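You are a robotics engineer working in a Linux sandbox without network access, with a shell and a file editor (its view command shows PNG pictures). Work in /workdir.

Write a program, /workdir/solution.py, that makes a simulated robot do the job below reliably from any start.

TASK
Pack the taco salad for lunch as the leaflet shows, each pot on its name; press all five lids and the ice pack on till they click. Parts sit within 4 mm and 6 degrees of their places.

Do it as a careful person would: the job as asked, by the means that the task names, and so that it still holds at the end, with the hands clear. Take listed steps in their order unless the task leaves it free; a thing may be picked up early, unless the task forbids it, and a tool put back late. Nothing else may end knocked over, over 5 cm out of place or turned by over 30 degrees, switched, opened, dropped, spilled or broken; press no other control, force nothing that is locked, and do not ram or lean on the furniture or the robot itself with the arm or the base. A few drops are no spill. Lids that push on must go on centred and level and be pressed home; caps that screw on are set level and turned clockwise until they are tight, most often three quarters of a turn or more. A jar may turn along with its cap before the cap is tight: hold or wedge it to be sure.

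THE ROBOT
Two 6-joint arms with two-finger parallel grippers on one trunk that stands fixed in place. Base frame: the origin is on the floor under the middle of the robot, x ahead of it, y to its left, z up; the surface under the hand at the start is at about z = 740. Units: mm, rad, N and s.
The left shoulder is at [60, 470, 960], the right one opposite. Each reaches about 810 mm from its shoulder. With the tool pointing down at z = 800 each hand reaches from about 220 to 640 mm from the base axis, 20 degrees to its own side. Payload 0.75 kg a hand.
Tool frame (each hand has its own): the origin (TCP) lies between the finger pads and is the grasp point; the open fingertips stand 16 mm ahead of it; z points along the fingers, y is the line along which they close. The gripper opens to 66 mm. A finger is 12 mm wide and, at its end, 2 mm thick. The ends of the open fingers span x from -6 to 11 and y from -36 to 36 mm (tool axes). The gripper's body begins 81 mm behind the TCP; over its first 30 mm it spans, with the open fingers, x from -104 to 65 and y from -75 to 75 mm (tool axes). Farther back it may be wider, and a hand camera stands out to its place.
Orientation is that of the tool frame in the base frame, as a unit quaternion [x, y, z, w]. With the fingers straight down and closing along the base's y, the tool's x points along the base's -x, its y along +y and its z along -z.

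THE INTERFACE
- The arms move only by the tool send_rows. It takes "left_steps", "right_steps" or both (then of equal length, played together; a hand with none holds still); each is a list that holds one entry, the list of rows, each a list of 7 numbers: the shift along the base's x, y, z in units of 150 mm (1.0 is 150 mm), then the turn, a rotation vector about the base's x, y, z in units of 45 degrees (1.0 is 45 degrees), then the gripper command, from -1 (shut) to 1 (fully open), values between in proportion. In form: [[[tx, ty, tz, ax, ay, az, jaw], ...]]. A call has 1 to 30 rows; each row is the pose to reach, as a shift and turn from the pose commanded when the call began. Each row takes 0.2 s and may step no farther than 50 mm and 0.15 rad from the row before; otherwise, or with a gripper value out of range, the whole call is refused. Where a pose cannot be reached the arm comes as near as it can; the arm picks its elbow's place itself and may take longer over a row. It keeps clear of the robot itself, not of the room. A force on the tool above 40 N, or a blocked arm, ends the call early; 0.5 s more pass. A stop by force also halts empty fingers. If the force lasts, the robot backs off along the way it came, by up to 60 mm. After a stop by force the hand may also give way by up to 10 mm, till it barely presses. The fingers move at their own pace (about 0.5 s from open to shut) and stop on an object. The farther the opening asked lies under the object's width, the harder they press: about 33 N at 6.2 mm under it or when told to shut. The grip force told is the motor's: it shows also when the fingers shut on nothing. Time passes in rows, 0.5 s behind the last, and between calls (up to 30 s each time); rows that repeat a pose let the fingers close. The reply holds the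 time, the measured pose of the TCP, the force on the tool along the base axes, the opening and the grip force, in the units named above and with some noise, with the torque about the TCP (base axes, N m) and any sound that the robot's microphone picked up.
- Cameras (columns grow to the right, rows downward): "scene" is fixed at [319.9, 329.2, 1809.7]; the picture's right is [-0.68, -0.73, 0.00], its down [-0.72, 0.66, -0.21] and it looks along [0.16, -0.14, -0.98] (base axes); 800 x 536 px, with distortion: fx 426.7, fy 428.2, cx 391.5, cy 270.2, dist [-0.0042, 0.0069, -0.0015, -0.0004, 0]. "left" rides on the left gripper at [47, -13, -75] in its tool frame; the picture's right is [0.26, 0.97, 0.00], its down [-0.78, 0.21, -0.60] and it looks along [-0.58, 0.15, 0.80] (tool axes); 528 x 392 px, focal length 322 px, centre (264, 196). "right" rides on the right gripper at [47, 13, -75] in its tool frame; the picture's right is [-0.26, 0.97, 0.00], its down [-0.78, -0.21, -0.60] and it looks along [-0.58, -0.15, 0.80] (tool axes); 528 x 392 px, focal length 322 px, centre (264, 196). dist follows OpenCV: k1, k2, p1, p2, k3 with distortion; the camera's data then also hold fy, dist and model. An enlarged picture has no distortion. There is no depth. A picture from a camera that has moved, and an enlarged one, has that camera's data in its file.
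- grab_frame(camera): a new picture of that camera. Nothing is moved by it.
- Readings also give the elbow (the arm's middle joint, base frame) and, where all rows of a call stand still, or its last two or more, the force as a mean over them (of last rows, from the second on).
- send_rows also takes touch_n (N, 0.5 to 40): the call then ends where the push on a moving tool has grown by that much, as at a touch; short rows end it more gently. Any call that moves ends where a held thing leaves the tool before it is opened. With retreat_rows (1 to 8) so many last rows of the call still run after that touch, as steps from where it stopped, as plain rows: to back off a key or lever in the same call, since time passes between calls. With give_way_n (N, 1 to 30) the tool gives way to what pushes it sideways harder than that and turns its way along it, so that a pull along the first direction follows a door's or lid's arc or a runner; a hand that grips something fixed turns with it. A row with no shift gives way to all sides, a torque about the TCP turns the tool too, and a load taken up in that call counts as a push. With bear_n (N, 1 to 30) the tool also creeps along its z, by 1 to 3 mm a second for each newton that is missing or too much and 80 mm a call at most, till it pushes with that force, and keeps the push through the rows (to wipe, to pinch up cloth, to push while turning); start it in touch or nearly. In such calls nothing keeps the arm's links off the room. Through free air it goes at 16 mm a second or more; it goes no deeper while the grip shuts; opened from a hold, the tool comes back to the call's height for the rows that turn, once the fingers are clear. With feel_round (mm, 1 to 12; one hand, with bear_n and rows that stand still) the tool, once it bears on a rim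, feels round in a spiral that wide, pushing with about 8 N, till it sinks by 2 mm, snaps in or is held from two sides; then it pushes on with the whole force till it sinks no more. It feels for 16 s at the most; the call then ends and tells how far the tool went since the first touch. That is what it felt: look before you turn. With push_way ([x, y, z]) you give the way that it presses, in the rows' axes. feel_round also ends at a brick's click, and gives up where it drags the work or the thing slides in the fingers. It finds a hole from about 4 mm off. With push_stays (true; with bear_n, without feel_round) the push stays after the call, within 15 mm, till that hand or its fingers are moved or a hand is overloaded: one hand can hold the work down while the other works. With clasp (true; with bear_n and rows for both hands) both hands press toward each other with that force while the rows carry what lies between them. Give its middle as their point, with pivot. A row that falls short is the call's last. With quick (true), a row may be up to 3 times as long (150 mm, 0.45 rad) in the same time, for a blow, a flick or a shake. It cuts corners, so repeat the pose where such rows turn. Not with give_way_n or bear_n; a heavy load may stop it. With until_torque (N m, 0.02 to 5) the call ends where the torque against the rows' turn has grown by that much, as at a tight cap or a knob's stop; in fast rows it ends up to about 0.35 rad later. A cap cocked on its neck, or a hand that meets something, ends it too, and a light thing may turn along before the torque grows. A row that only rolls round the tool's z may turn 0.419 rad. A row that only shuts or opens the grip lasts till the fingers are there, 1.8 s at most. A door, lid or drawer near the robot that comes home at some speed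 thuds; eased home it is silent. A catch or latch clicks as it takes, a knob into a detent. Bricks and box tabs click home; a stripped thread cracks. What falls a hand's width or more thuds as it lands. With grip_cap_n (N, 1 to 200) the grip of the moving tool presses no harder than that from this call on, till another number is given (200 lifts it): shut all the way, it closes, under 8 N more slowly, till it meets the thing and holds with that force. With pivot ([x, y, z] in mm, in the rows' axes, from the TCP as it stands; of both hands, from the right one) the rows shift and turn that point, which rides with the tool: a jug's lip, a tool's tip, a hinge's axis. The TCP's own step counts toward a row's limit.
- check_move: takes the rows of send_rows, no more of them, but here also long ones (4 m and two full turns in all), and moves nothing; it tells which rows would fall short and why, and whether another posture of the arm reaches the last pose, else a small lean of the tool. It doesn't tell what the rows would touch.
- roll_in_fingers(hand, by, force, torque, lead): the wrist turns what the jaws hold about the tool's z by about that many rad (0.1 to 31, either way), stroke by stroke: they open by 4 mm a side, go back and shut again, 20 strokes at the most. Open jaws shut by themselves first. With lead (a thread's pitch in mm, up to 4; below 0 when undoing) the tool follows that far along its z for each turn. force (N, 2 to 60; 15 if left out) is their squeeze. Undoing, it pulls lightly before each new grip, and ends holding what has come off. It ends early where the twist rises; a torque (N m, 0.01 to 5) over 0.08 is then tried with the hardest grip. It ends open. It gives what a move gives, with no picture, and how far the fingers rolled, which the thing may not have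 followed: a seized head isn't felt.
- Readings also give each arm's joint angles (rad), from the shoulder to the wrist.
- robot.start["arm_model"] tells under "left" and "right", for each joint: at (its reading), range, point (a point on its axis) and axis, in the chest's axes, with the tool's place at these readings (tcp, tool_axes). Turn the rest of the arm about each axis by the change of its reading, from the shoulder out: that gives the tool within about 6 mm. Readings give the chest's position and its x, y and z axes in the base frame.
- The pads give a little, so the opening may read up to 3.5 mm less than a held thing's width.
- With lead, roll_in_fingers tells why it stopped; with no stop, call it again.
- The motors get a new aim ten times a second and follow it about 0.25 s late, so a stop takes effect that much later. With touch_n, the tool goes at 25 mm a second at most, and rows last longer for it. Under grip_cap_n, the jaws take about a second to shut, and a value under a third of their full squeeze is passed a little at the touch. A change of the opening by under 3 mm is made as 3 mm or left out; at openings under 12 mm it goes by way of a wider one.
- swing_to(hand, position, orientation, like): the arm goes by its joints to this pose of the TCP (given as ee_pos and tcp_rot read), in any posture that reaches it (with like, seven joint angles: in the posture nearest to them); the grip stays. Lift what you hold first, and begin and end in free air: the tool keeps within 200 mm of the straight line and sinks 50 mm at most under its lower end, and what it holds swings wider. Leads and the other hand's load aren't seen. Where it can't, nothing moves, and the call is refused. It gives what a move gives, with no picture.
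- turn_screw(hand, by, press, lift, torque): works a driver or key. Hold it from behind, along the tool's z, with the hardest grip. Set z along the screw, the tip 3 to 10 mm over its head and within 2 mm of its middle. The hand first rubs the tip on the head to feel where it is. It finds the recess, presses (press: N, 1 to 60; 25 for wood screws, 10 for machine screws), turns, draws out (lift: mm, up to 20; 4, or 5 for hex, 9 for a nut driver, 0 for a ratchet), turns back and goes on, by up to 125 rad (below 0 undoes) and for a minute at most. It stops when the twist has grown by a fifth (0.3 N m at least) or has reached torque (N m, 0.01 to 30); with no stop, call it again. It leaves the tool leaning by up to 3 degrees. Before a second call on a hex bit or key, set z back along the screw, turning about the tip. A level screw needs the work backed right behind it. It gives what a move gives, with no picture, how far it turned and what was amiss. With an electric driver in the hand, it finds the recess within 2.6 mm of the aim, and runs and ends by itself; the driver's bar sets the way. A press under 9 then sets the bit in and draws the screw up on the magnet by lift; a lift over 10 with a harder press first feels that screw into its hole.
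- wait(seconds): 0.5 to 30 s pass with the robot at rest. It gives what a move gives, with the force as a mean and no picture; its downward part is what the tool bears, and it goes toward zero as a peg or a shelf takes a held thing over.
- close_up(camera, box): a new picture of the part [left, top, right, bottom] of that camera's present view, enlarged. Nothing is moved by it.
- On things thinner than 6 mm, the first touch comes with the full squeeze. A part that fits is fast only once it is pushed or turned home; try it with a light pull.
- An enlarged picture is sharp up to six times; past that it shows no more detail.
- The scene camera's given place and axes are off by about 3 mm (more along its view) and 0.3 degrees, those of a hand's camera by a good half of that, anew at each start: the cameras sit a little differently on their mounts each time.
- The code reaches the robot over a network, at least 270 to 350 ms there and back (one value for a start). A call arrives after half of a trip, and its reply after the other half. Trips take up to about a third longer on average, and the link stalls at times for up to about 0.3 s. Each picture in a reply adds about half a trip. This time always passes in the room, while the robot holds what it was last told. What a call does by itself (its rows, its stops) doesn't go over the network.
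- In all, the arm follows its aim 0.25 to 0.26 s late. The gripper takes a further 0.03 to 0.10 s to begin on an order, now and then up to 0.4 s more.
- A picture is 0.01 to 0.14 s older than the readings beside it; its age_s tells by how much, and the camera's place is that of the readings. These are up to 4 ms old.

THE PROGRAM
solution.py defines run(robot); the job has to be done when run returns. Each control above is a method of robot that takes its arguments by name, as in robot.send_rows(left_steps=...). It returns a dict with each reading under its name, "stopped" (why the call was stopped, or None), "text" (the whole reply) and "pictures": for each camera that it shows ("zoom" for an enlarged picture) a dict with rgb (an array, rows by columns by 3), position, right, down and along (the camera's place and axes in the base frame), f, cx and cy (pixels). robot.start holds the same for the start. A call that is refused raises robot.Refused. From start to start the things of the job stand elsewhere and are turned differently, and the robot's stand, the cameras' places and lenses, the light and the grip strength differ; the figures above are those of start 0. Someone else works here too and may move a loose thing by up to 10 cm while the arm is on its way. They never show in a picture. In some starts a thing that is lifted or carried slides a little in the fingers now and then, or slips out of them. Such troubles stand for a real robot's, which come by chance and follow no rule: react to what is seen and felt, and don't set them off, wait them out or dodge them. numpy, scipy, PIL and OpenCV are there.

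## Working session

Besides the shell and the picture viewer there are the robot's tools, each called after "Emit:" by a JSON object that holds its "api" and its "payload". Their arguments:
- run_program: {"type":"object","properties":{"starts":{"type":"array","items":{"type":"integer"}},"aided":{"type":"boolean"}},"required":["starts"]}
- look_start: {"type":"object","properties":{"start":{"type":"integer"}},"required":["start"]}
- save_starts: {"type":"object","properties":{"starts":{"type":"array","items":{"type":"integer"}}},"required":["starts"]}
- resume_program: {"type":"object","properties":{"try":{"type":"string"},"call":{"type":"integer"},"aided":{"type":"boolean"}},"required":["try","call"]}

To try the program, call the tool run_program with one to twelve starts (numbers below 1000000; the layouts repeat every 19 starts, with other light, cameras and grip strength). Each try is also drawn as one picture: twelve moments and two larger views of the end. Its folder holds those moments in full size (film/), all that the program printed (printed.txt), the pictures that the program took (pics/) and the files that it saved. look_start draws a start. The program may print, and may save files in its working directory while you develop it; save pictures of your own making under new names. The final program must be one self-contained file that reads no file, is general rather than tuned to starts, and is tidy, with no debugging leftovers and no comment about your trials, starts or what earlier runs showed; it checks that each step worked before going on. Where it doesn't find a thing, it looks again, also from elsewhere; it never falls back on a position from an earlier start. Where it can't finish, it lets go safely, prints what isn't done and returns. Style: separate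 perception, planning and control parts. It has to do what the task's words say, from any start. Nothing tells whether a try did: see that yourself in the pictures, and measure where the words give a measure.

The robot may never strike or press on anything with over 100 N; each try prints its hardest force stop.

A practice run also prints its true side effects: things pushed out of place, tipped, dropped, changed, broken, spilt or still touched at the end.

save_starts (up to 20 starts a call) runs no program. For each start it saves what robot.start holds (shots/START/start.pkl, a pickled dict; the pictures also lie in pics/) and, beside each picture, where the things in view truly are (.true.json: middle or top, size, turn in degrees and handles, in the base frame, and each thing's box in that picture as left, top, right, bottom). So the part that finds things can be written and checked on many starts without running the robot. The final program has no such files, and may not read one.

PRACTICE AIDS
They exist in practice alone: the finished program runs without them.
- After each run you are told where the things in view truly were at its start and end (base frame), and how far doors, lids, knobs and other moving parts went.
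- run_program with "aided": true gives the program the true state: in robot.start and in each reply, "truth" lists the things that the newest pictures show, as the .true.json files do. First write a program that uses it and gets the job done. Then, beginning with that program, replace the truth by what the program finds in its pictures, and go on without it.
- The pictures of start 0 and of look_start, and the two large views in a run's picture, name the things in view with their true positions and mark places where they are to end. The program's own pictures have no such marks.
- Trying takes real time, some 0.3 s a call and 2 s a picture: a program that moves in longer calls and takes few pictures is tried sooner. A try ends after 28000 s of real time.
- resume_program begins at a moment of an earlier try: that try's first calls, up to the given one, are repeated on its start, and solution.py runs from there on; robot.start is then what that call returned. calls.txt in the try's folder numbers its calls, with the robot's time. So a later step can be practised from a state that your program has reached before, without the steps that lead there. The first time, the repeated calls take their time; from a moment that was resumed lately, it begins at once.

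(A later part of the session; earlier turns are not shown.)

```bash
cd /workdir && cat src/65* src/70*; cat dev.py
```

```text
# =====================================================================================================
# Control: getting about, and handling the parts by sight and touch
# =====================================================================================================

PRESS_FORCES = (8, 13, 17, 21, 25, 28, 31)
HOPS = [(0, 0), (0, 0)] + [(radius * np.cos(angle), radius * np.sin(angle))
                           for radius, first in ((1.8, 0), (3.4, 30)) for angle in (first + np.array([0, 180, 60, 240, 120, 300])) * DEG]


class Hands:
    def __init__(self, arms, world):
        self.arms, self.world = arms, world

    # ---- getting about

    def headroom(self, arm, hand):
        """How far the hand, with its load, is above the height at which it may travel."""
        tops = [part.pose[2, 3] + part.shape.height for part in self.world.parts]
        return arm.underside(hand) - max(tops + [TABLE + Tub.height]) - 25

    def aloft(self, arm, hand):
        return arm.within_reach(raised(hand, max(-self.headroom(arm, hand), 0)))

    def rise(self, arm):
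        height = -self.headroom(arm, arm.pose)
        if height > 8:
            if height > 45:
                arm.line(arm.within_reach(raised(arm.pose, 40)), free=False)
            arm.line(self.aloft(arm, arm.pose), pace=20)

    def withdraw(self, arm):
        if not arm.parked:
            self.rise(arm)
            arm.travel(arm.park_pose())
            arm.park()

    def fly(self, arm, goal):
        """Go up, over and down to the goal, with the other arm out of the way."""
        for other in self.arms:
            if other is not arm:
                self.withdraw(other)
        self.rise(arm)
        over = self.aloft(arm, goal)
        arm.travel(over)
        if np.linalg.norm(over[:3, 3] - goal[:3, 3]) > 3:
            arm.line(goal)

    def descend(self, arm, goal):
        """From a vantage, move across till over the goal and then down to it."""
        above = arm.within_reach(raised(goal, max(-self.headroom(arm, goal) - 12, 0)))
        arm.line(above)
        if np.linalg.norm(above[:3, 3] - goal[:3, 3]) > 1:
            arm.line(goal)

    # ---- looking

    def look(self, arm, part):
        picture = self.world.photograph(arm)
        seen = self.world.measure(picture, part)
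        if not seen and not (seen is None and part is arm.load and arm.holding):
            raise Trouble(f'the {part.name} is not seen where it should be')
        return picture

    def go_to_vantage(self, arm, hand, part):
        """Go to where the camera sees the part that the hand will meet at this pose."""
        back = 20 + 0.45 * part.shape.half[0]
        pose = hand @ pose_of([back, 0, -2 * back])
        self.fly(arm, arm.within_reach(pose @ pose_of([0, 0, min(self.headroom(arm, pose), 0) / -hand[2, 2]])))

    def go_to_look_past_load(self, arm, hand):
        """Go to where the camera sees, beyond the load, the place that this will have at that pose."""
        sights = arm.load.shape.hulls(hand @ arm.load.local)[0] - carry(hand, arm.mount[:3, 3])
        ahead = unit(-hand[:3, 0] * [1, 1, 0])
        slope = np.max(sights @ ahead / np.maximum(-sights[:, 2], 40))
        height = max(-self.headroom(arm, hand), 0)
        self.fly(arm, arm.within_reach(pose_of(Z * height - ahead * min(slope * height + 45, 150)) @ hand))

    # ---- taking and letting go

    def grasp(self, arm, part, grip):
        """Look once more from close by, go down and close the fingers on the part."""
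        handle, height = grip.handle, 15
        while clearance(raised(part.pose @ grip.hand, height), FULL_OPENING, self.world.parts) < 7:
            height += 3
        self.descend(arm, raised(part.pose @ grip.hand, height))
        self.look(arm, part)
        arm.set_jaw(handle.opening)
        goal = part.pose @ grip.hand
        arm.settle(raised(goal, height - 3), 1.2)
        if arm.lower(goal, 8) > 3.5:
            raise Trouble(f'the fingers came down on something by the {part.name}')
        arm.settle(goal, 1.5, tries=1)
        arm.grip = grip
        arm.set_jaw(0, handle.squeeze)
        self.world.jostle(part)
        if not arm.holding:
            raise Trouble(f'the fingers missed the {part.name}')

    def lift(self, arm, part):
        arm.load = part
        self.world.put_in_hand(part, arm.hand, arm.grip.hand)
        arm.line(raised(arm.pose, 25), pace=8)
        self.look(arm, part)

    def lay_down(self, arm, place):
        """Set the load down on the table or a board."""
        part = arm.load
        self.fly(arm, raised(place @ inverse(part.local), 15))
        self.world.measure(self.world.photograph(arm), part)
        arm.lower(raised(place @ inverse(part.local), -4))
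        self.let_go(arm)

    def let_go(self, arm, base=None):
        """Open the fingers no more than it takes, go up clear of everything, and open them fully."""
        part, arm.load = arm.load, None
        if part is not None and base is not None:
            self.world.put(part, part.pose, doubt_about(part.shape, 2, 2, 1.5), base)
        elif part is not None:
            self.world.put(part, levelled(part.pose), doubt_about(part.shape, 3, 3, 1))
        if arm.grip is not None:
            arm.set_jaw(arm.grip.handle.opening)
            arm.grip = None
        self.rise(arm)
        arm.set_jaw(FULL_OPENING)

    def slide(self, arm, part, place):
        """Draw the part that the fingers pinch along the table to this place."""
        shift = flat_pose([*place[:2, 3], 0], yaw_of(place)) @ inverse(flat_pose([*part.pose[:2, 3], 0], yaw_of(part.pose)))
        arm.line(shift @ arm.pose, pace=8, free=False)
        self.world.put(part, levelled(shift @ part.pose), doubt_about(part.shape, 6, 0.3, 0.05))
        self.let_go(arm)

    # ---- fitting and pressing

    def insert(self, arm, seat, yaw):
        """Set the load into its seat. While it stops on the rim, lift it, look again and try a little aside."""
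        part, world = arm.load, self.world

        def goal(height, shift=(0, 0)):
            return pose_of([*shift, height]) @ seat.pose @ spin(yaw) @ inverse(part.local)

        def look():
            picture = self.look(arm, part)
            seen = world.measure(picture, seat.landmark)
            if seen and seat.base is not seat.landmark:
                world.measure(picture, seat.base)
            return seen

        for count, shift in enumerate(HOPS[:8] if part.shape.large else HOPS):
            if part.shape.large and count == 0:
                self.fly(arm, goal(seat.entry + 7))
            elif not part.shape.large and count % 4 == 0:
                self.go_to_look_past_load(arm, goal(0))
                if look() is False:
                    raise Trouble(f'the {seat.landmark.name} is not seen where it should be')
                if pose_cost(arm, goal(0), arm.grip.handle.opening, world.others(part)) > 40:
                    raise Trouble(f'the {part.name} cannot be put in as it is held')
                self.descend(arm, goal(seat.entry + 7))
            look()
            arm.settle(goal(seat.entry + 3, shift), 0.5, part.local[:3, 3])
            arm.lower(goal(seat.rest - 3, shift))
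            world.jostle(seat.base)
            self.look(arm, part)
            if seat.misfit[1] < seat.slack:
                arm.push(arm.pose, 0)
                return self.let_go(arm, seat.base)
            arm.line(raised(arm.pose, 10), free=False)
        raise Trouble(f'the {part.name} does not go into its seat')

    def press(self, seat):
        """Press on the middle of the part with the shut fingertips, harder and harder till it clicks."""
        part = seat.part
        arm, rotation = plan_poke(self.arms, carry(part.pose, Z * part.shape.height), self.world.others(part))
        low_edge = FINGER_END - X * np.clip(rotation[2, 0] * 100, -5, 5)

        def touch(height):
            return pose_of(carry(part.pose, Z * (part.shape.height + height)) - rotation @ low_edge, rotation)

        self.go_to_vantage(arm, touch(0), part)
        self.look(arm, part)
        self.descend(arm, touch(25))
        self.look(arm, part)
        arm.set_jaw(0)
        arm.settle(touch(5), 1)
        clicks = arm.clicks
        if arm.lower(touch(-4), 4) < 1.5 and arm.lower(touch(-12), 4) < 1.5:
            raise Trouble(f'the fingers did not meet the {part.name}')
        for force in PRESS_FORCES:
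            if arm.clicks == clicks:
                arm.push(touch(0), force)
        arm.push(touch(0), 1)
        self.world.jostle(part)
        self.let_go(arm)
        return arm.clicks > clicks


# =====================================================================================================
# The job
# =====================================================================================================

MOST_STEPS, MOST_TROUBLES = 130, 20
LOOKOUTS = [(320, 330), (320, -280), (320, 90), (320, -60), (450, 420), (450, -380), (450, 200), (450, -150)]


class Job:
    """Works step by step. Each step is chosen from the state of things, so that one which fails is repeated."""

    def __init__(self, robot):
        self.robot = robot
        self.arms = [Arm(robot, side) for side in ('left', 'right')]
        self.world = World([arm.hand for arm in self.arms])
        self.hands = Hands(self.arms, self.world)
        self.seats = [plan_holder_seat(self.world)]
        self.unmounted, self.uncalibrated = list(self.arms), list(self.arms)
        self.names = self.bounds = self.source = self.tub_place = None
        self.troubles = 0
        self.started, self.muddled = False, True

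    def next_step(self):
        world = self.world
        if not self.started:
            return self.start
        if self.muddled:
            return self.take_stock
        if self.uncalibrated:
            return self.calibrate
        if world.tub_lid.base is None and (self.tub_place is None or apart(self.tub_place, world.tub.pose) > 20):
            return self.draw_tub_near
        for seat in self.seats:
            if seat.part.base is not seat.base:
                return partial(self.carry, seat)
            if not seat.part.checked:
                return partial(self.inspect, seat)
            if seat.presses:
                return partial(self.press, seat)
        if len(self.seats) == 1:
            return lambda: self.seats.extend(plan_filling(world, self.names))
        return None

    def work(self):
        for _ in range(MOST_STEPS):
            step = self.next_step()
            if step is None:
                return
            try:
                step()
            except Exception as trouble:
                print(f'Trouble: {trouble}')
                self.troubles, self.muddled = self.troubles + 1, True
                if self.troubles > MOST_TROUBLES:
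                    return

    def finish(self):
        """Lay down whatever is still held, move the arms clear, and say what is not done."""
        for arm in self.arms:
            for action in (self.unload, self.hands.let_go, self.hands.withdraw):
                try:
                    action(arm)
                except Exception as trouble:
                    print(f'Trouble: {trouble}')
        undone = [part.name for part in self.world.everything if not part.checked and part not in [self.world.tub, *self.world.boards]]
        print('Not packed: ' + ', '.join(undone) if undone else 'The lunch is packed.')

    def start(self):
        for arm in self.arms:
            self.check_mount(arm)
            arm.park()
        self.started = True

    # ---- taking stock

    def check_mount(self, arm):
        mount = find_mount(arm) if arm in self.unmounted else None
        if mount is not None:
            arm.mount = mount
            self.unmounted.remove(arm)

    def take_stock(self):
        """Lay down what is held, get the hands clear, and find all loose things."""
        for arm in self.arms:
            self.unload(arm)
        for arm in self.arms:
            self.hands.let_go(arm)
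            self.hands.withdraw(arm)
        self.survey()
        self.muddled = False

    def unload(self, arm):
        if arm.load is not None and not arm.holding:
            print(f'The {arm.load.name} has slipped out of the fingers.')
            self.world.lose(arm.load)
            arm.load = None
        if arm.load is not None:
            self.hands.lay_down(arm, plan_rest(arm, self.source, self.world.parts, self.bounds))

    def views(self):
        """Views of the table: from the scene camera, and from the hands at one lookout after another."""
        yield self.world.scan_by_scene_camera(self.robot)
        for x, y in LOOKOUTS:
            arm = self.arms[y < 0]
            self.hands.fly(arm, arm.within_reach(pose_of([x, y, TABLE + 280], hand_rotation(0, -12 * DEG))))
            yield self.world.scan_by_hand(arm)

    def survey(self):
        world = self.world
        missing, front = [part for part in world.everything if part.base is None], None
        for count, view in enumerate(self.views()):
            missing, front = world.find_all(view, missing), front or front_edge(view)
            sought = [part for part in missing if part not in world.boards or (part.local is None and count < 4)]
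            if not sought:
                break
        unknown = [part.name for part in missing if part.local is None and part not in world.boards]
        if unknown:
            raise Trouble(f'not found: {", ".join(unknown)}')
        if self.bounds is None:
            self.bounds = known_table(world.parts, front)

    def calibrate(self):
        """Look at a large flat part from several sides to learn how a hand truly stands; read the holder's labels."""
        world, arm = self.world, self.uncalibrated[-1]
        part = sorted([world.holder, world.tub_lid], key=lambda part: -part.pose[1, 3])[self.arms.index(arm)]
        bearing = np.arctan2(*(part.pose[:3, 3] - arm.chain.shoulder)[1::-1])
        readings, views = [], 0
        for swivel, lean in np.array([(0, 0), (55, 0), (-55, 0), (0, 20), (25, -12), (-25, -12)]) * DEG:
            hand = pose_of(part.pose[:3, 3], hand_rotation(bearing + swivel, lean)) @ pose_of([70, 0, -170])
            self.hands.fly(arm, self.hands.aloft(arm, hand))
            self.check_mount(arm)
            picture = world.photograph(arm)
            if world.measure(picture, part) and world.measure(picture, part):
                views += 1
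                readings += [label_scores(picture, part)] if part is world.holder else []
            if views >= 4:
                break
        else:
            raise Trouble(f'the {arm.side} camera does not see the {part.name} well')
        if readings:
            self.names = read_names(readings)
        self.uncalibrated.remove(arm)

    # ---- packing

    def draw_tub_near(self):
        """Pinch the tub's wall and slide it to where the arms can work in it."""
        world, hands, tub, arm = self.world, self.hands, self.world.tub, self.arms[0]
        planned = tub.pose
        place = plan_tub_place(self.arms, tub, world.others(tub), self.bounds)
        planner = CarryPlanner(tub, world.others(tub))
        planner.grips = [grip for grip in planner.grips if clearance(tub.pose @ grip.hand, grip.handle.opening, world.parts) > 2]
        plan = place is not None and planner.plan([arm], tub.pose, place)
        if not plan:
            self.tub_place = tub.pose
            return
        rotation = (tub.pose @ plan.grip.hand)[:3, :3]
        hands.go_to_vantage(arm, pose_of(tub.pose[:3, 3] + Z * Tub.height, rotation), tub)
        hands.look(arm, tub)
        if apart(tub.pose, planned) < 15:
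            with arm.working_at(tub.pose @ plan.grip.hand):
                hands.grasp(arm, tub, plan.grip)
                hands.slide(arm, tub, place)
            hands.go_to_vantage(arm, pose_of(tub.pose[:3, 3] + Z * Tub.height, arm.pose[:3, :3]), tub)
            hands.look(arm, tub)
            self.tub_place = place

    def carry(self, seat):
        """Take the part to its seat, or do the next carry that this calls for."""
        plan, final = plan_carry(self.arms, seat, self.world.others(seat.part), self.bounds)
        if plan is None:
            self.tub_place = None
            raise Trouble(f'there is no way to carry the {seat.part.name}')
        hands, arm, part = self.hands, plan.arm, plan.part
        source, target = part.pose, seat.pose
        if final and part.shape.large:
            hand = raised(seat.pose @ plan.grip.turned(plan.turn).hand, seat.entry + 10)
            hands.go_to_vantage(arm, hand, seat.landmark)
            hands.look(arm, seat.landmark)
            hands.descend(arm, raised(hand, 20))
            hands.look(arm, seat.landmark)
        with arm.working_at(source @ plan.grip.hand):
            hands.go_to_vantage(arm, part.pose @ plan.grip.hand, part)
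            hands.look(arm, part)
            if max(apart(part.pose, source), apart(seat.pose, target)) > 15 or angle_between(part.pose[:3, 2], source[:3, 2]) > 5 * DEG:
                return
            hands.grasp(arm, part, plan.grip)
        self.source = part.pose
        hands.lift(arm, part)
        clicks = arm.clicks
        with arm.working_at(plan.target @ plan.grip.turned(plan.turn).hand):
            if final:
                hands.insert(arm, seat, plan.turn)
            else:
                hands.lay_down(arm, plan.target @ spin(plan.turn))
        if final and arm.clicks > clicks:
            seat.presses = 0

    def inspect(self, seat):
        """See whether the part sits well; one that does not counts as loose again."""
        world, part = self.world, seat.part
        arm = min(self.arms, key=lambda arm: (arm.parked, np.linalg.norm(arm.chain.shoulder - part.pose[:3, 3])))
        heading = np.arctan2(*(part.pose[:3, 3] - arm.chain.shoulder)[1::-1])
        top = carry(part.pose, Z * part.shape.height)
        self.hands.go_to_vantage(arm, pose_of(top, hand_rotation(heading, 0)), part if part.shape.large else seat.landmark)
        picture = world.photograph(arm)
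        world.measure(picture, seat.landmark)
        seen = world.measure(picture, part)
        sideways, height, turned = seat.misfit
        if seen and sideways < seat.tolerance and abs(height) < seat.slack + seat.rest and turned < 5 * DEG:
            world.put(part, seat.ideal, doubt_about(part.shape, min(seat.play, 0.7), 0.4, 0.2), seat.base)
            part.checked = True
        else:
            world.put(part, part.pose, doubt_about(part.shape, 2, 2, 2))
            if not seen:
                raise Trouble(f'the {part.name} is not seen in its seat')

    def press(self, seat):
        clicked = self.hands.press(seat)
        seat.presses = 0 if clicked else seat.presses - 1
        self.world.put(seat.part, seat.ideal, doubt_about(seat.part.shape, 1, 1, 1), seat.base)
        if not clicked:
            print(f'The {seat.part.name} has not clicked.')


def run(robot):
    job = Job(robot)
    job.work()
    job.finish()


# ---------------- development logging (not part of the final program)
import pickle, time, traceback, sys, os
np.set_printoptions(suppress=True, linewidth=220, precision=1, sign=' ')
def fmt(step): return np.r_[step[:3], step[3:] / DEG]
def pf(p): return f'[{p[0,3]:.1f} {p[1,3]:.1f} {p[2,3]:.1f} y{yaw_of(p)/DEG:.0f} t{tilt_of(p)/DEG:.1f}]'
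class Rec:
    def __init__(s, robot): s.r, s.n, s.log, s.start, s.Refused, s.t, s.truth = robot, 0, [], robot.start, robot.Refused, 0, robot.start.get('truth')
    def __getattr__(s, name):
        def call(**kw):
            r = s.last = getattr(s.r, name)(**kw); s.n += 1; s.t = r.get('time', s.t); s.truth = r.get('truth') or s.truth
            extra = [l for l in r['text'].split('\n') if any(w in l.lower() for w in ('sound', 'heard', 'click', 'thud', 'stopped', 'reach'))]
            if extra: print(f'   #{s.n} TEXT', ' | '.join(extra)[:300])
            return r
        return call
REC = None; LOG = dict(pics={}, fits=[], moves=[], events=[], pushes=[]); JOB = None
def to_plain(shape):
    if isinstance(shape, Group): return ('Group', [(to_plain(s), p) for s, p in shape.members], [(to_plain(s), p) for s, p in shape.bystanders])
    return (type(shape).__name__, dict(vars(shape)))
def keep(picture):
    if not hasattr(picture, 'tag'):
        picture.tag = REC.n; big = picture.rgb.shape[1] > 600
        LOG['pics'][REC.n] = dict(jpg=cv2.imencode('.jpg', picture.rgb, [1, 93 if big else 97, cv2.IMWRITE_JPEG_SAMPLING_FACTOR, cv2.IMWRITE_JPEG_SAMPLING_FACTOR_444])[1], pose=picture.pose, f=picture.focal, c=picture.centre, blocked=cv2.imencode('.png', picture.blocked)[1], state=getattr(picture, 'state', None))
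_fit = fit_pose; LAST = []; NAME = ['']
def fit_pose(picture, shape, guess, spread, hulls=(), margin=1.5):
    f = _fit(picture, shape, guess, spread, hulls, margin); keep(picture); LAST.append(f)
    LOG['fits'].append((picture.tag, NAME[0], pickle.dumps(to_plain(shape)), guess, spread, list(hulls), f.pose, f.found, f.sought, picture.pose))
    return f
def traced(cls, name):
    def deco(show):
        f = getattr(cls, name); setattr(cls, name, lambda self, *a, **k: show(f, self, *a, **k))
    return deco
def ident(fr): return None if fr is None else JOB.world.everything.index(fr) if isinstance(fr, Part) else 'scene' if fr is JOB.world.scene else 'left' if fr is JOB.arms[0].hand else 'right'
USED = []
@traced(World, 'absorb')
def _(f, s, picture, part, fit):
    USED.append(fit); LOG['events'].append(('see', picture.tag, ident(picture.carrier), getattr(picture, 'state', None), picture.pose, ident(part), part.pose, fit.pose, fit.information, fit.pull, fit.found, fit.sought)); f(s, picture, part, fit)
@traced(World, 'put')
def _(f, s, part, pose, spread, base=None):
    f(s, part, pose, spread, base); LOG['events'].append(('put', REC.n, ident(part), ident(base), part.local, spread))
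@traced(World, 'jostle')
def _(f, s, part):
    f(s, part); LOG['events'].append(('jostle', REC.n, ident(part)))
@traced(World, 'measure')
def _(f, s, picture, part):
    LAST.clear(); USED.clear(); NAME[0] = part.name; p0 = part.pose; r = f(s, picture, part)
    k = [i for i, x in enumerate(LAST) if USED and x is USED[0]]
    print(f'   #{picture.tag} see {part.name}{"(held)" if isinstance(part.root, Hand) else ""} {r}', ' '.join(('*' if i in k else '') + f'{x.found}/{x.sought}' for i, x in enumerate(LAST)), fmt(step_between(p0, USED[0].pose)) if USED else '', '->', pf(part.pose)); return r
@traced(World, 'find')
def _(f, s, view, part, found):
    LAST.clear(); USED.clear(); NAME[0] = part.name; keep(view); r = f(s, view, part, found)
    print(f'   #{view.tag} find {part.name} {r}', (f'{USED[0].found}/{USED[0].sought} ' + pf(part.pose)) if r else ' '.join(f'{x.found}/{x.sought}' for x in LAST)); return r
@traced(World, 'photograph')
def _(f, s, arm):
    p = f(s, arm); p.state = dict(side=arm.side, joints=arm.joints, reading=arm.hand.reading, mount=arm.mount, opening=arm.opening, load=arm.load and arm.load.name); return p
@traced(Arm, 'follow')
def _(f, s, path, free=True):
    e = dict(n=REC.n, side=s.side, start=s.joints, path=np.array(path), free=free, load=s.load and s.load.name, trim=s.trim.copy(), before=s.command); s.sent = []
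    f(s, path, free); e.update(end=s.joints, sent=[s.chain.solve(c) for c in s.sent], force=s.force); LOG['moves'].append(e)
@traced(Arm, 'play')
def _(f, s, commands, **o):
    s.sent = commands; f(s, commands, **o)
@traced(Arm, 'line')
def _(f, s, goal, pace=15.0, free=True):
    f(s, goal, pace, free); e = step_between(goal, s.pose)
    if pace in (4, 10): print(f'  #{REC.n} {s.side[0]} {"set" if free else "low"} z {s.pose[2,3]:.1f} err', fmt(e), 'F', s.force)
@traced(Arm, 'push')
def _(f, s, over, force):
    q = s.joints; f(s, over, force); LOG['pushes'].append((REC.n, s.side, force, q, s.joints, s.chain.solve(s.command), s.force)); print(f'  #{REC.n} {s.side[0]} push {force} off', fmt(step_between(over, s.pose)), 'F', s.force)
@traced(Arm, 'set_jaw')
def _(f, s, opening, squeeze=200):
    n = REC.n; f(s, opening, squeeze)
    if REC.n > n and opening == 0: print(f'  #{REC.n} {s.side[0]} shut -> {s.opening}')
_pc = plan_carry
def plan_carry(arms, seat, *a):
    t = time.process_time(); plan, stop = _pc(arms, seat, *a)
    if not plan: return plan, stop
    h = plan.part.pose @ plan.grip.hand
    print(f' PLAN {plan.part.name} {pf(plan.part.pose)} {plan.arm.side} cost {plan.cost:.1f} lean {np.arccos(-plan.grip.hand[2,2])/DEG:.0f} pt {plan.grip.handle.point} head {np.arctan2(-h[1,0],-h[0,0])/DEG:.0f} stop {not stop and pf(plan.target)} cpu {time.process_time()-t:.1f}')
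    return plan, stop
_tp = plan_tub_place
def plan_tub_place(arms, tub, obstacles, bounds):
    p = _tp(arms, tub, obstacles, bounds); print(f' TUB {pf(tub.pose)} ->', p is not None and pf(p)); return p
_mf = Seat.misfit.fget
def _misfit(s):
    m = _mf(s); print(f'  #{REC.n} MISFIT {sys._getframe(1).f_code.co_name} {s.part.name} side {m[0]:.1f} height {m[1]:.1f} turn {m[2]/DEG:.1f}'); return m
Seat.misfit = property(_misfit)
class _P(pickle.Pickler):
    def persistent_id(s, o): return 'robot' if o is REC else o.__name__ if isinstance(o, type) and globals().get(o.__name__) is o else None
class _U(pickle.Unpickler):
    def persistent_load(s, k): return REC if k == 'robot' else globals()[k]
STOP = lambda job: False
@traced(Job, 'next_step')
def _(f, s):
    _P(open(f'ck{REC.n}.pkl', 'wb')).dump(s); step = None if STOP(s) else f(s)
    if step: print(f'STEP #{REC.n} t {REC.t:.0f}', getattr(step, 'func', step).__name__, *[a.part.name for a in getattr(step, 'args', [])], flush=True)
    def guarded():
        try: step()
        except Trouble: raise
        except Exception: traceback.print_exc(file=sys.stdout); raise
    return step and guarded
RESUME = None
def dev_run(robot, body=None):
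    global REC, JOB
    REC = Rec(robot); t0 = time.time(); out = sys.stdout; sys.stdout = open('trace.txt', 'w', buffering=1)
    try:
        if RESUME:
            JOB = _U(open(f'/workdir/runs/{RESUME[0]}/ck{RESUME[1]}.pkl', 'rb')).load(); REC.n = RESUME[1]
        else:
            JOB = Job(REC)
        (body or Job.work)(JOB); JOB.finish()
    except Exception: traceback.print_exc(file=sys.stdout)
    print('END calls', REC.n, 'sim', REC.t, 'real', round(time.time() - t0), 'cpu', round(time.process_time()), 'troubles', JOB.troubles)
    sys.stdout = out
    lines = [l.strip()[:130] for l in open('trace.txt') if l.startswith(('Trouble', 'The ', 'Not ', 'END', 'Traceback'))]
    print('\n'.join(lines if len(lines) < 9 else lines[:4] + ['...'] + lines[-4:]))
    LOG['start'] = {k: v for k, v in robot.start.items() if k != 'pictures'}; pickle.dump(LOG, open('log.pkl', 'wb'))
def run(robot): dev_run(robot)
```

```bash
cd /workdir
cat pr.sh; cat tmp/vv.py; ./pr.sh 021_start60 | head -120
```

```text
#!/bin/bash
# compact view of a run's prints: ./pr.sh RUN [from-pattern]
sed -n "/${2:-.}/,\$p" $(ls /workdir/runs/$1*/trace.txt /workdir/runs/$1*/printed.txt 2>/dev/null | sort -r | head -1) | grep -v " set z" | cut -c1-${3:-170} | awk '/ low z/{buf[n++]=$0; next} {for(i=(n>2?n-2:0);i<n;i++)print buf[i]; n=0; print}'
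"views from several runs: ./r tmp/vv.py 019_27:809 ... "
from v import *
o=dict(a.split('=') for a in sys.argv[1:] if '=' in a); ims=[]; cache={}
for a in sys.argv[1:]:
    if '=' in a: continue
    run,n=a.split(':'); n=int(n); d=cache.get(run) or cache.setdefault(run,loadlog(run))
    p=getpic(d,n); F=fits(d,n); last={f['name']:f for f in sorted(F,key=lambda f:f['found']/max(f['sought'],1))}
    ims.append((a,draw(p,[] if o.get('raw') else [(f['shape'],f[o.get('w','pose')]) for f in last.values()],float(o.get('k',1)),mask=not o.get('raw'))))
sheet(ims,int(o.get('cols',3)))
STEP #0 t 0 start
STEP #4 t 5 take_stock
   #11 find tub lid True 329/339 [703.5 -170.5 740.0 y7 t0.0]
   #11 find holder True 279/279 [646.9 344.3 740.0 y-90 t0.0]
   #11 find tub True 308/342 [563.1 89.4 740.0 y8 t0.0]
   #11 find pot lid True 72/72 [498.4 -217.3 744.4 y-0 t0.2]
   #11 find pot lid True 71/71 [494.0 -145.4 744.4 y-0 t0.1]
   #11 find pot lid True 67/67 [469.2 -67.5 744.5 y-0 t0.2]
   #11 find pot lid True 71/74 [502.3 -289.8 744.5 y-0 t0.2]
   #11 find ice pack True 80/84 [415.8 -267.3 744.7 y94 t1.0]
   #11 find fork True 95/95 [406.8 -121.4 745.1 y-87 t0.5]
   #11 find mince pot True 70/76 [363.8 284.7 744.8 y-0 t0.4]
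   #11 find beans pot True 57/94 [388.6 381.0 744.9 y0 t0.2]
   #11 find tomato pot True 90/98 [501.9 402.0 744.7 y-0 t0.0]
   #11 find cheese pot True 92/97 [521.2 326.0 744.6 y0 t0.5]
   #11 find grey board True 104/104 [450.4 -186.3 740.0 y93 t0.0]
   #11 find wooden board True 63/71 [459.0 351.8 740.0 y88 t0.0]
STEP #11 t 5 calibrate
   #14 see tub lid True *224/238 [-1.6  1.5 -1.9 -0.2  2.1  1.4] -> [703.5 -170.6 740.0 y7 t0.0]
   #14 see tub lid True *224/238 [ 0.   0.   0.2  0.   0.1  0. ] -> [703.6 -170.6 740.0 y7 t0.0]
   #16 see tub lid True *245/254 [-0.4 -0.3 -3.1 -0.5 -0.1 -0.1] -> [703.2 -170.6 740.0 y7 t0.0]
   #16 see tub lid True *245/254 [ 0.2  0.3 -0.9 -0.1 -0.1 -0. ] -> [703.1 -170.5 740.0 y7 t0.0]
   #19 see tub lid True *176/182 [ 0.2  0.5  1.5  0.1 -0.2  0. ] -> [703.0 -170.4 740.0 y7 t0.0]
   #19 see tub lid True *176/182 [-0.2  0.1  0.6  0.1 -0.1  0. ] -> [703.0 -170.4 740.0 y7 t0.0]
   #21 see tub lid True *182/205 182/205 [-0.5  0.2 -2.6 -0.1  0.1  0.3] -> [704.8 -169.5 740.0 y7 t0.0]
   #21 see tub lid True *182/205 182/205 [ 0.3  0.2 -0.6 -0.   0.   0.2] -> [705.0 -169.4 740.0 y7 t0.0]
STEP #21 t 46 calibrate
   #26 see holder True *262/269 [ 6.  -2.9  1.5 -0.1 -0.9 -0.8] -> [647.5 345.4 740.0 y-90 t0.0]
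   #26 see holder True *262/269 [ 0. -0.  0.  0.  0. -0.] -> [647.5 345.4 740.0 y-90 t0.0]
   #28 see holder True *237/238 [ 0.1 -1.3 -0.  -0.3  0.  -0.1] -> [647.8 345.3 740.0 y-90 t0.0]
   #28 see holder True *237/238 [-0.  -0.1  0.1 -0.1  0.  -0. ] -> [647.8 345.3 740.0 y-90 t0.0]
   #31 see holder True *235/243 [ 0.2  0.1 -0.   0.1  0.1  0. ] -> [647.9 345.3 740.0 y-90 t0.0]
   #31 see holder True *234/243 [ 0.   0.   0.   0.1  0.1  0. ] -> [647.9 345.2 740.0 y-90 t0.0]
   #33 see holder True *266/276 [ 0.3 -0.   1.3 -0.  -0.1 -0. ] -> [647.3 345.5 740.0 y-90 t0.0]
   #33 see holder True *266/276 [-0.1  0.   0.2 -0.  -0.  -0. ] -> [647.3 345.6 740.0 y-90 t0.0]
STEP #33 t 80 draw_tub_near
 TUB [566.4 88.7 740.0 y8 t0.0] -> [522.3 142.6 740.0 y8 t0.0]
   #35 see tub True *222/249 222/249 [-0.8 -1.3  1.5 -0.2  0.2 -0.1] -> [566.1 88.4 740.1 y8 t0.0]
   #38 see tub True *54/78 56/78 [-1.6  1.1 -0.8  0.   0.  -0.1] -> [566.2 88.7 740.1 y8 t0.0]
  #42 l low z 832.1 err [-0.7  0.6 -1.5  0.1  0.1 -0. ] F [ 0.9 -1.7  0.3]
  #43 l low z 828.1 err [-1.2  1.1  0.   0.1  0.1 -0.2] F [-0.9  2.2 -0.5]
  #45 l shut -> 2.5
   #51 see tub True *212/229 213/229 [-2.1 -1.9 -0.5 -0.1  0.2 -1. ] -> [520.8 141.2 740.1 y7 t0.0]
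STEP #51 t 127 carry holder
 PLAN holder [647.6 346.4 740.0 y-90 t0.0] left cost 1.2 lean 6 pt (-22, 0, 26) head 0 stop False cpu 0.0
   #53 see tub True *186/198 [-0.3 -0.3 -0.2 -0.1  0.1  0.1] -> [520.8 141.1 740.0 y7 t0.0]
   #55 see tub True *80/82 [-0.9 -0.3 -0.  -0.  -0.   0.1] -> [520.6 141.0 740.0 y7 t0.0]
   #57 see holder True *224/230 [ 0.   0.1 -0.2  0.1 -0.  -0.1] -> [647.8 346.5 740.0 y-90 t0.0]
   #60 see holder True *102/107 [-0.1 -0.2  0.4 -0.   0.1  0.1] -> [647.8 346.5 740.0 y-90 t0.0]
  #64 l low z 785.5 err [-0.2 -0.1  3.  -0.1 -0.1  0.1] F [-7.7  0.9  1. ]
  #65 l low z 784.1 err [ 0.2 -0.2  2.7 -0.1 -0.1  0.1] F [-8.2  1.1  1.3]
  #66 l push 6 off [-4.3  1.1 -1.7  0.2  0.9  0.1] F [-1.5  0.6  2. ]
  #68 l shut -> 5.1
   #70 see holder(held) True *53/58 53/58 53/58 [ 1.   0.1 -0.   0.2 -0.2  0.1] -> [647.1 345.8 763.1 y-90 t0.2]
   #75 see holder(held) True *49/55 51/57 51/57 [-0.2 -0.1  0.2  0.1  0.   0. ] -> [520.5 141.9 837.7 y-173 t0.1]
   #75 see tub None 0/0  -> [520.6 141.0 740.0 y7 t0.0]
  #89 l low z 815.5 err [-0.2  0.5  1.3  0.1 -0.1  0.3] F [-1.3  0.5 -0.3]
  #90 l low z 815.3 err [ 1.1 -0.6  2.5 -0.2 -0.4  0. ] F [ 3.  -2.4 -0.1]
  #91 l push 6 off [-0.2  0.6  2.8  0.1 -0.1  0.1] F [ 4.3 -2.5  9.8]
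  #92 l low z 813.1 err [ 1.6 -0.9  3.  -0.2 -0.3  0.1] F [ 4.9 -3.9  5.8]
  #93 l push 6 off [ 1.5 -0.9  2.9 -0.3 -0.5  0.1] F [ 2.3 -1.5  9.8]
   #94 see holder(held) True *52/57 51/57 50/56 [-0.2  0.2  0.   0.2  0.3  0. ] -> [522.3 139.9 773.8 y-173 t0.4]
  #94 MISFIT insert holder side 2.0 height 0.2 turn 0.4
  #95 l push 0 off [ 0.3 -0.2  0.   0.1  0.1 -0. ] F [-2.   1.7  7. ]
STEP #99 t 223 inspect holder
   #101 see tub True *136/154 136/154 [-0.3 -0.8 -0.5  0.  -0.1  0. ] -> [520.3 140.5 740.0 y7 t0.0]
   #101 see holder True *225/228 [ 0.5  0.8  0.3  0.3  0.3 -0.1] -> [522.7 140.1 774.1 y-173 t0.1]
  #101 MISFIT inspect holder side 2.4 height 0.2 turn 0.1
STEP #101 t 227 <lambda>
STEP #101 t 227 carry mince pot
 PLAN mince pot [367.0 285.3 744.9 y-0 t0.4] left cost 1.9 lean 18 pt (0, 0, 34) head 0 stop False cpu 0.4
   #103 see mince pot True 45/100 61/100 *92/95 [ 13.   -1.3   2.6  -0.  -19.6   0.1] -> [370.1 285.1 744.5 y-0 t17.9]
STEP #103 t 233 carry mince pot
 PLAN mince pot [370.1 285.1 744.5 y-0 t17.9] left cost 2.4 lean 18 pt (0, 0, 34) head -124 stop False cpu 0.5
   #106 see mince pot True *94/99 [ 9.6 -0.8  2.3 -1.4 -0.1  1.7] -> [378.7 284.0 746.3 y2 t18.0]
   #109 see mince pot True *78/84 78/84 78/84 [ 0.4  0.6  0.3  0.8 -0.5 -1.6] -> [379.0 284.4 746.5 y-0 t18.3]
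  #117 l low z 789.3 err [ 0.6 -0.4  1.2  0.1 -0.2 -0.1] F [-1.4  1.   0.3]
  #118 l low z 788.1 err [-0.  -0.6  0.  -0.   0.1  0.2] F [-0.9  1.4 -0.2]
  #119 l shut -> 37.6
Trouble: the fingers missed the mince pot
STEP #119 t 271 take_stock
   #133 see tub lid True 328/339  -> [705.8 -169.3 740.0 y7 t0.0]
   #133 see holder True 213/230 213/230  -> [521.8 139.9 774.0 y-173 t0.0]
   #133 see pot lid True 73/73  -> [502.6 -217.8 744.6 y-0 t0.1]
   #133 see pot lid True 71/71  -> [498.1 -145.5 744.6 y-0 t0.1]
   #133 see pot lid True 67/67  -> [473.1 -67.4 744.7 y-0 t0.2]
   #133 see pot lid True 73/74  -> [506.7 -289.9 744.7 y-0 t0.2]
   #133 see ice pack True 84/84  -> [420.3 -267.6 744.9 y94 t1.1]
   #133 see fork True 95/95  -> [410.9 -121.4 745.1 y-86 t0.5]
   #133 see mince pot False 29/99 38/99 44/96  -> [379.0 284.4 746.5 y-0 t18.3]
   #133 see beans pot True 54/95 52/95 50/76  -> [391.9 381.5 744.9 y0 t0.2]
   #133 see tomato pot True 91/99 *91/98 90/98 [ 3.6  2.  -1.4  0.1 -0.1 -0.2] -> [508.6 404.5 744.6 y-0 t0.1]
   #133 see cheese pot True 92/97 *92/97 [ 5.8  2.5 -0.8  0.1 -0.2 -0. ] -> [530.5 329.0 744.6 y0 t0.6]
   #133 see grey board True 105/105  -> [454.9 -184.2 740.0 y94 t0.0]
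   #133 see wooden board True 47/72 *64/72 [ 5.5  1.1 -3.7 -0.1 -0.   1.7] -> [468.0 354.1 739.9 y90 t0.0]
   #133 find mince pot False 17/101 7/87 19/93 12/74
   #139 see mince pot False 31/84 25/86 36/97  -> [379.0 284.6 746.5 y-0 t18.3]
   #139 find mince pot False 14/101 8/75 18/73 21/102
   #147 see mince pot None 0/0  -> [379.0 284.6 746.5 y-0 t18.3]
   #147 find mince pot False 14/78 15/102 21/101 10/71
   #156 see mince pot True 22/39  -> [379.0 284.6 746.5 y-0 t18.3]
STEP #156 t 327 carry mince pot
 PLAN mince pot [379.0 284.6 746.5 y-0 t18.3] left cost 2.8 lean 18 pt (0, 0, 34) head 35 stop False cpu 0.6
   #158 see mince pot False 26/99 30/99 40/100  -> [379.0 284.6 746.5 y-0 t18.3]
Trouble: the mince pot is not seen where it should be
STEP #158 t 337 take_stock
   #168 see tub lid True 328/339  -> [705.8 -169.3 740.0 y7 t0.0]
   #168 see holder True 216/230  -> [521.8 140.1 774.0 y-173 t0.0]
   #168 see pot lid True 72/72  -> [502.4 -217.8 744.7 y-0 t0.1]
   #168 see pot lid True 71/71  -> [497.9 -145.5 744.7 y-0 t0.1]
   #168 see pot lid True 67/67  -> [473.0 -67.3 744.7 y0 t0.2]
   #168 see pot lid True 73/74  -> [506.6 -289.9 744.7 y-0 t0.2]
   #168 see ice pack True 84/84  -> [420.2 -267.6 744.9 y94 t1.1]
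   #168 see fork True 95/95  -> [410.7 -121.4 745.1 y-86 t0.5]
   #168 see mince pot False 34/99 39/99 38/90  -> [379.0 284.6 746.5 y-0 t18.3]
   #168 see beans pot True 57/95 54/95 50/76  -> [391.7 381.8 744.9 y0 t0.2]
   #168 see tomato pot True 91/98 91/98 91/98  -> [508.5 404.8 744.7 y-0 t0.1]
   #168 see cheese pot True 92/97  -> [530.4 329.3 744.7 y0 t0.5]
   #168 see grey board True 105/105  -> [454.7 -184.1 740.0 y94 t0.0]
   #168 see wooden board True 64/74 64/74  -> [468.0 354.1 739.9 y90 t0.0]
```

View /workdir/runs/021_start60/film.png

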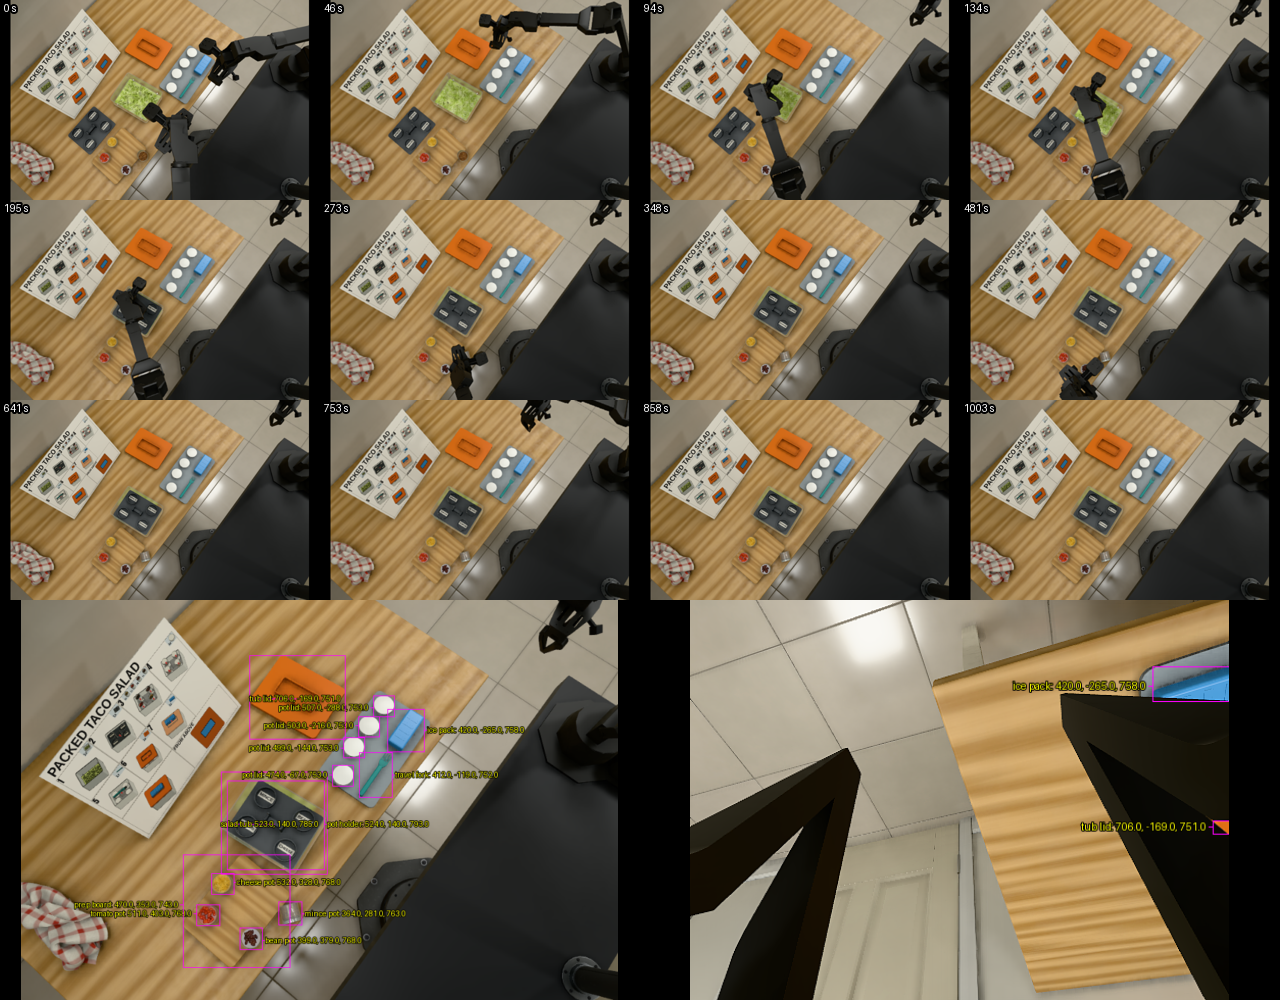

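```bash
cd /workdir && ./r tmp/vv.py 021_60:103 021_60:106 021_60:109 021_60:158 cols=2 k=1.4 && grep -n "#11[0-9]" runs/021_start60/trace.txt; cat runs/021_start60/calls.txt | sed -n 108,124p | cut -c1-200
```

```text
96:  #111 l set z 809.8 err [-0.4  1.4  0.7  0.2  0.1  0. ] F [-2.8  1.  -0.3]
97:  #112 l set z 809.6 err [-0.6  0.5  0.5  0.1 -0.   0. ] F [-2.1  0.8  0.1]
98:  #113 l low z 805.6 err [ 2.  -0.7  3.2 -0.2 -0.6  0.1] F [-3.   1.4  2.7]
99:  #114 l low z 802.2 err [ 0.5 -0.1  2.5 -0.1 -0.2  0.1] F [-0.8  1.1  3.5]
100:  #115 l low z 796.8 err [ 0.9 -2.1  1.7 -0.2 -0.5  0. ] F [-0.6  0.   1.6]
101:  #116 l low z 793.3 err [-0.5 -1.4  0.8 -0.  -0.1 -0.2] F [-0.6 -0.8  0.7]
102:  #117 l low z 789.3 err [ 0.6 -0.4  1.2  0.1 -0.2 -0.1] F [-1.4  1.   0.3]
103:  #118 l low z 788.1 err [-0.  -0.6  0.  -0.   0.1  0.2] F [-0.9  1.4 -0.2]
104:  #119 l shut -> 37.6
106:STEP #119 t 271 take_stock
108 250.7 s send_rows
109 251.0 s grab_frame
110 253.1 s send_rows
111 254.9 s send_rows
112 256.7 s send_rows
113 258.8 s send_rows
114 260.8 s send_rows
115 262.8 s send_rows
116 264.8 s send_rows
117 266.9 s send_rows
118 268.7 s send_rows
119 271.3 s send_rows
120 273.1 s send_rows
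121 275.4 s send_rows
122 277.6 s send_rows
123 279.4 s send_rows
124 283.3 s send_rows
```

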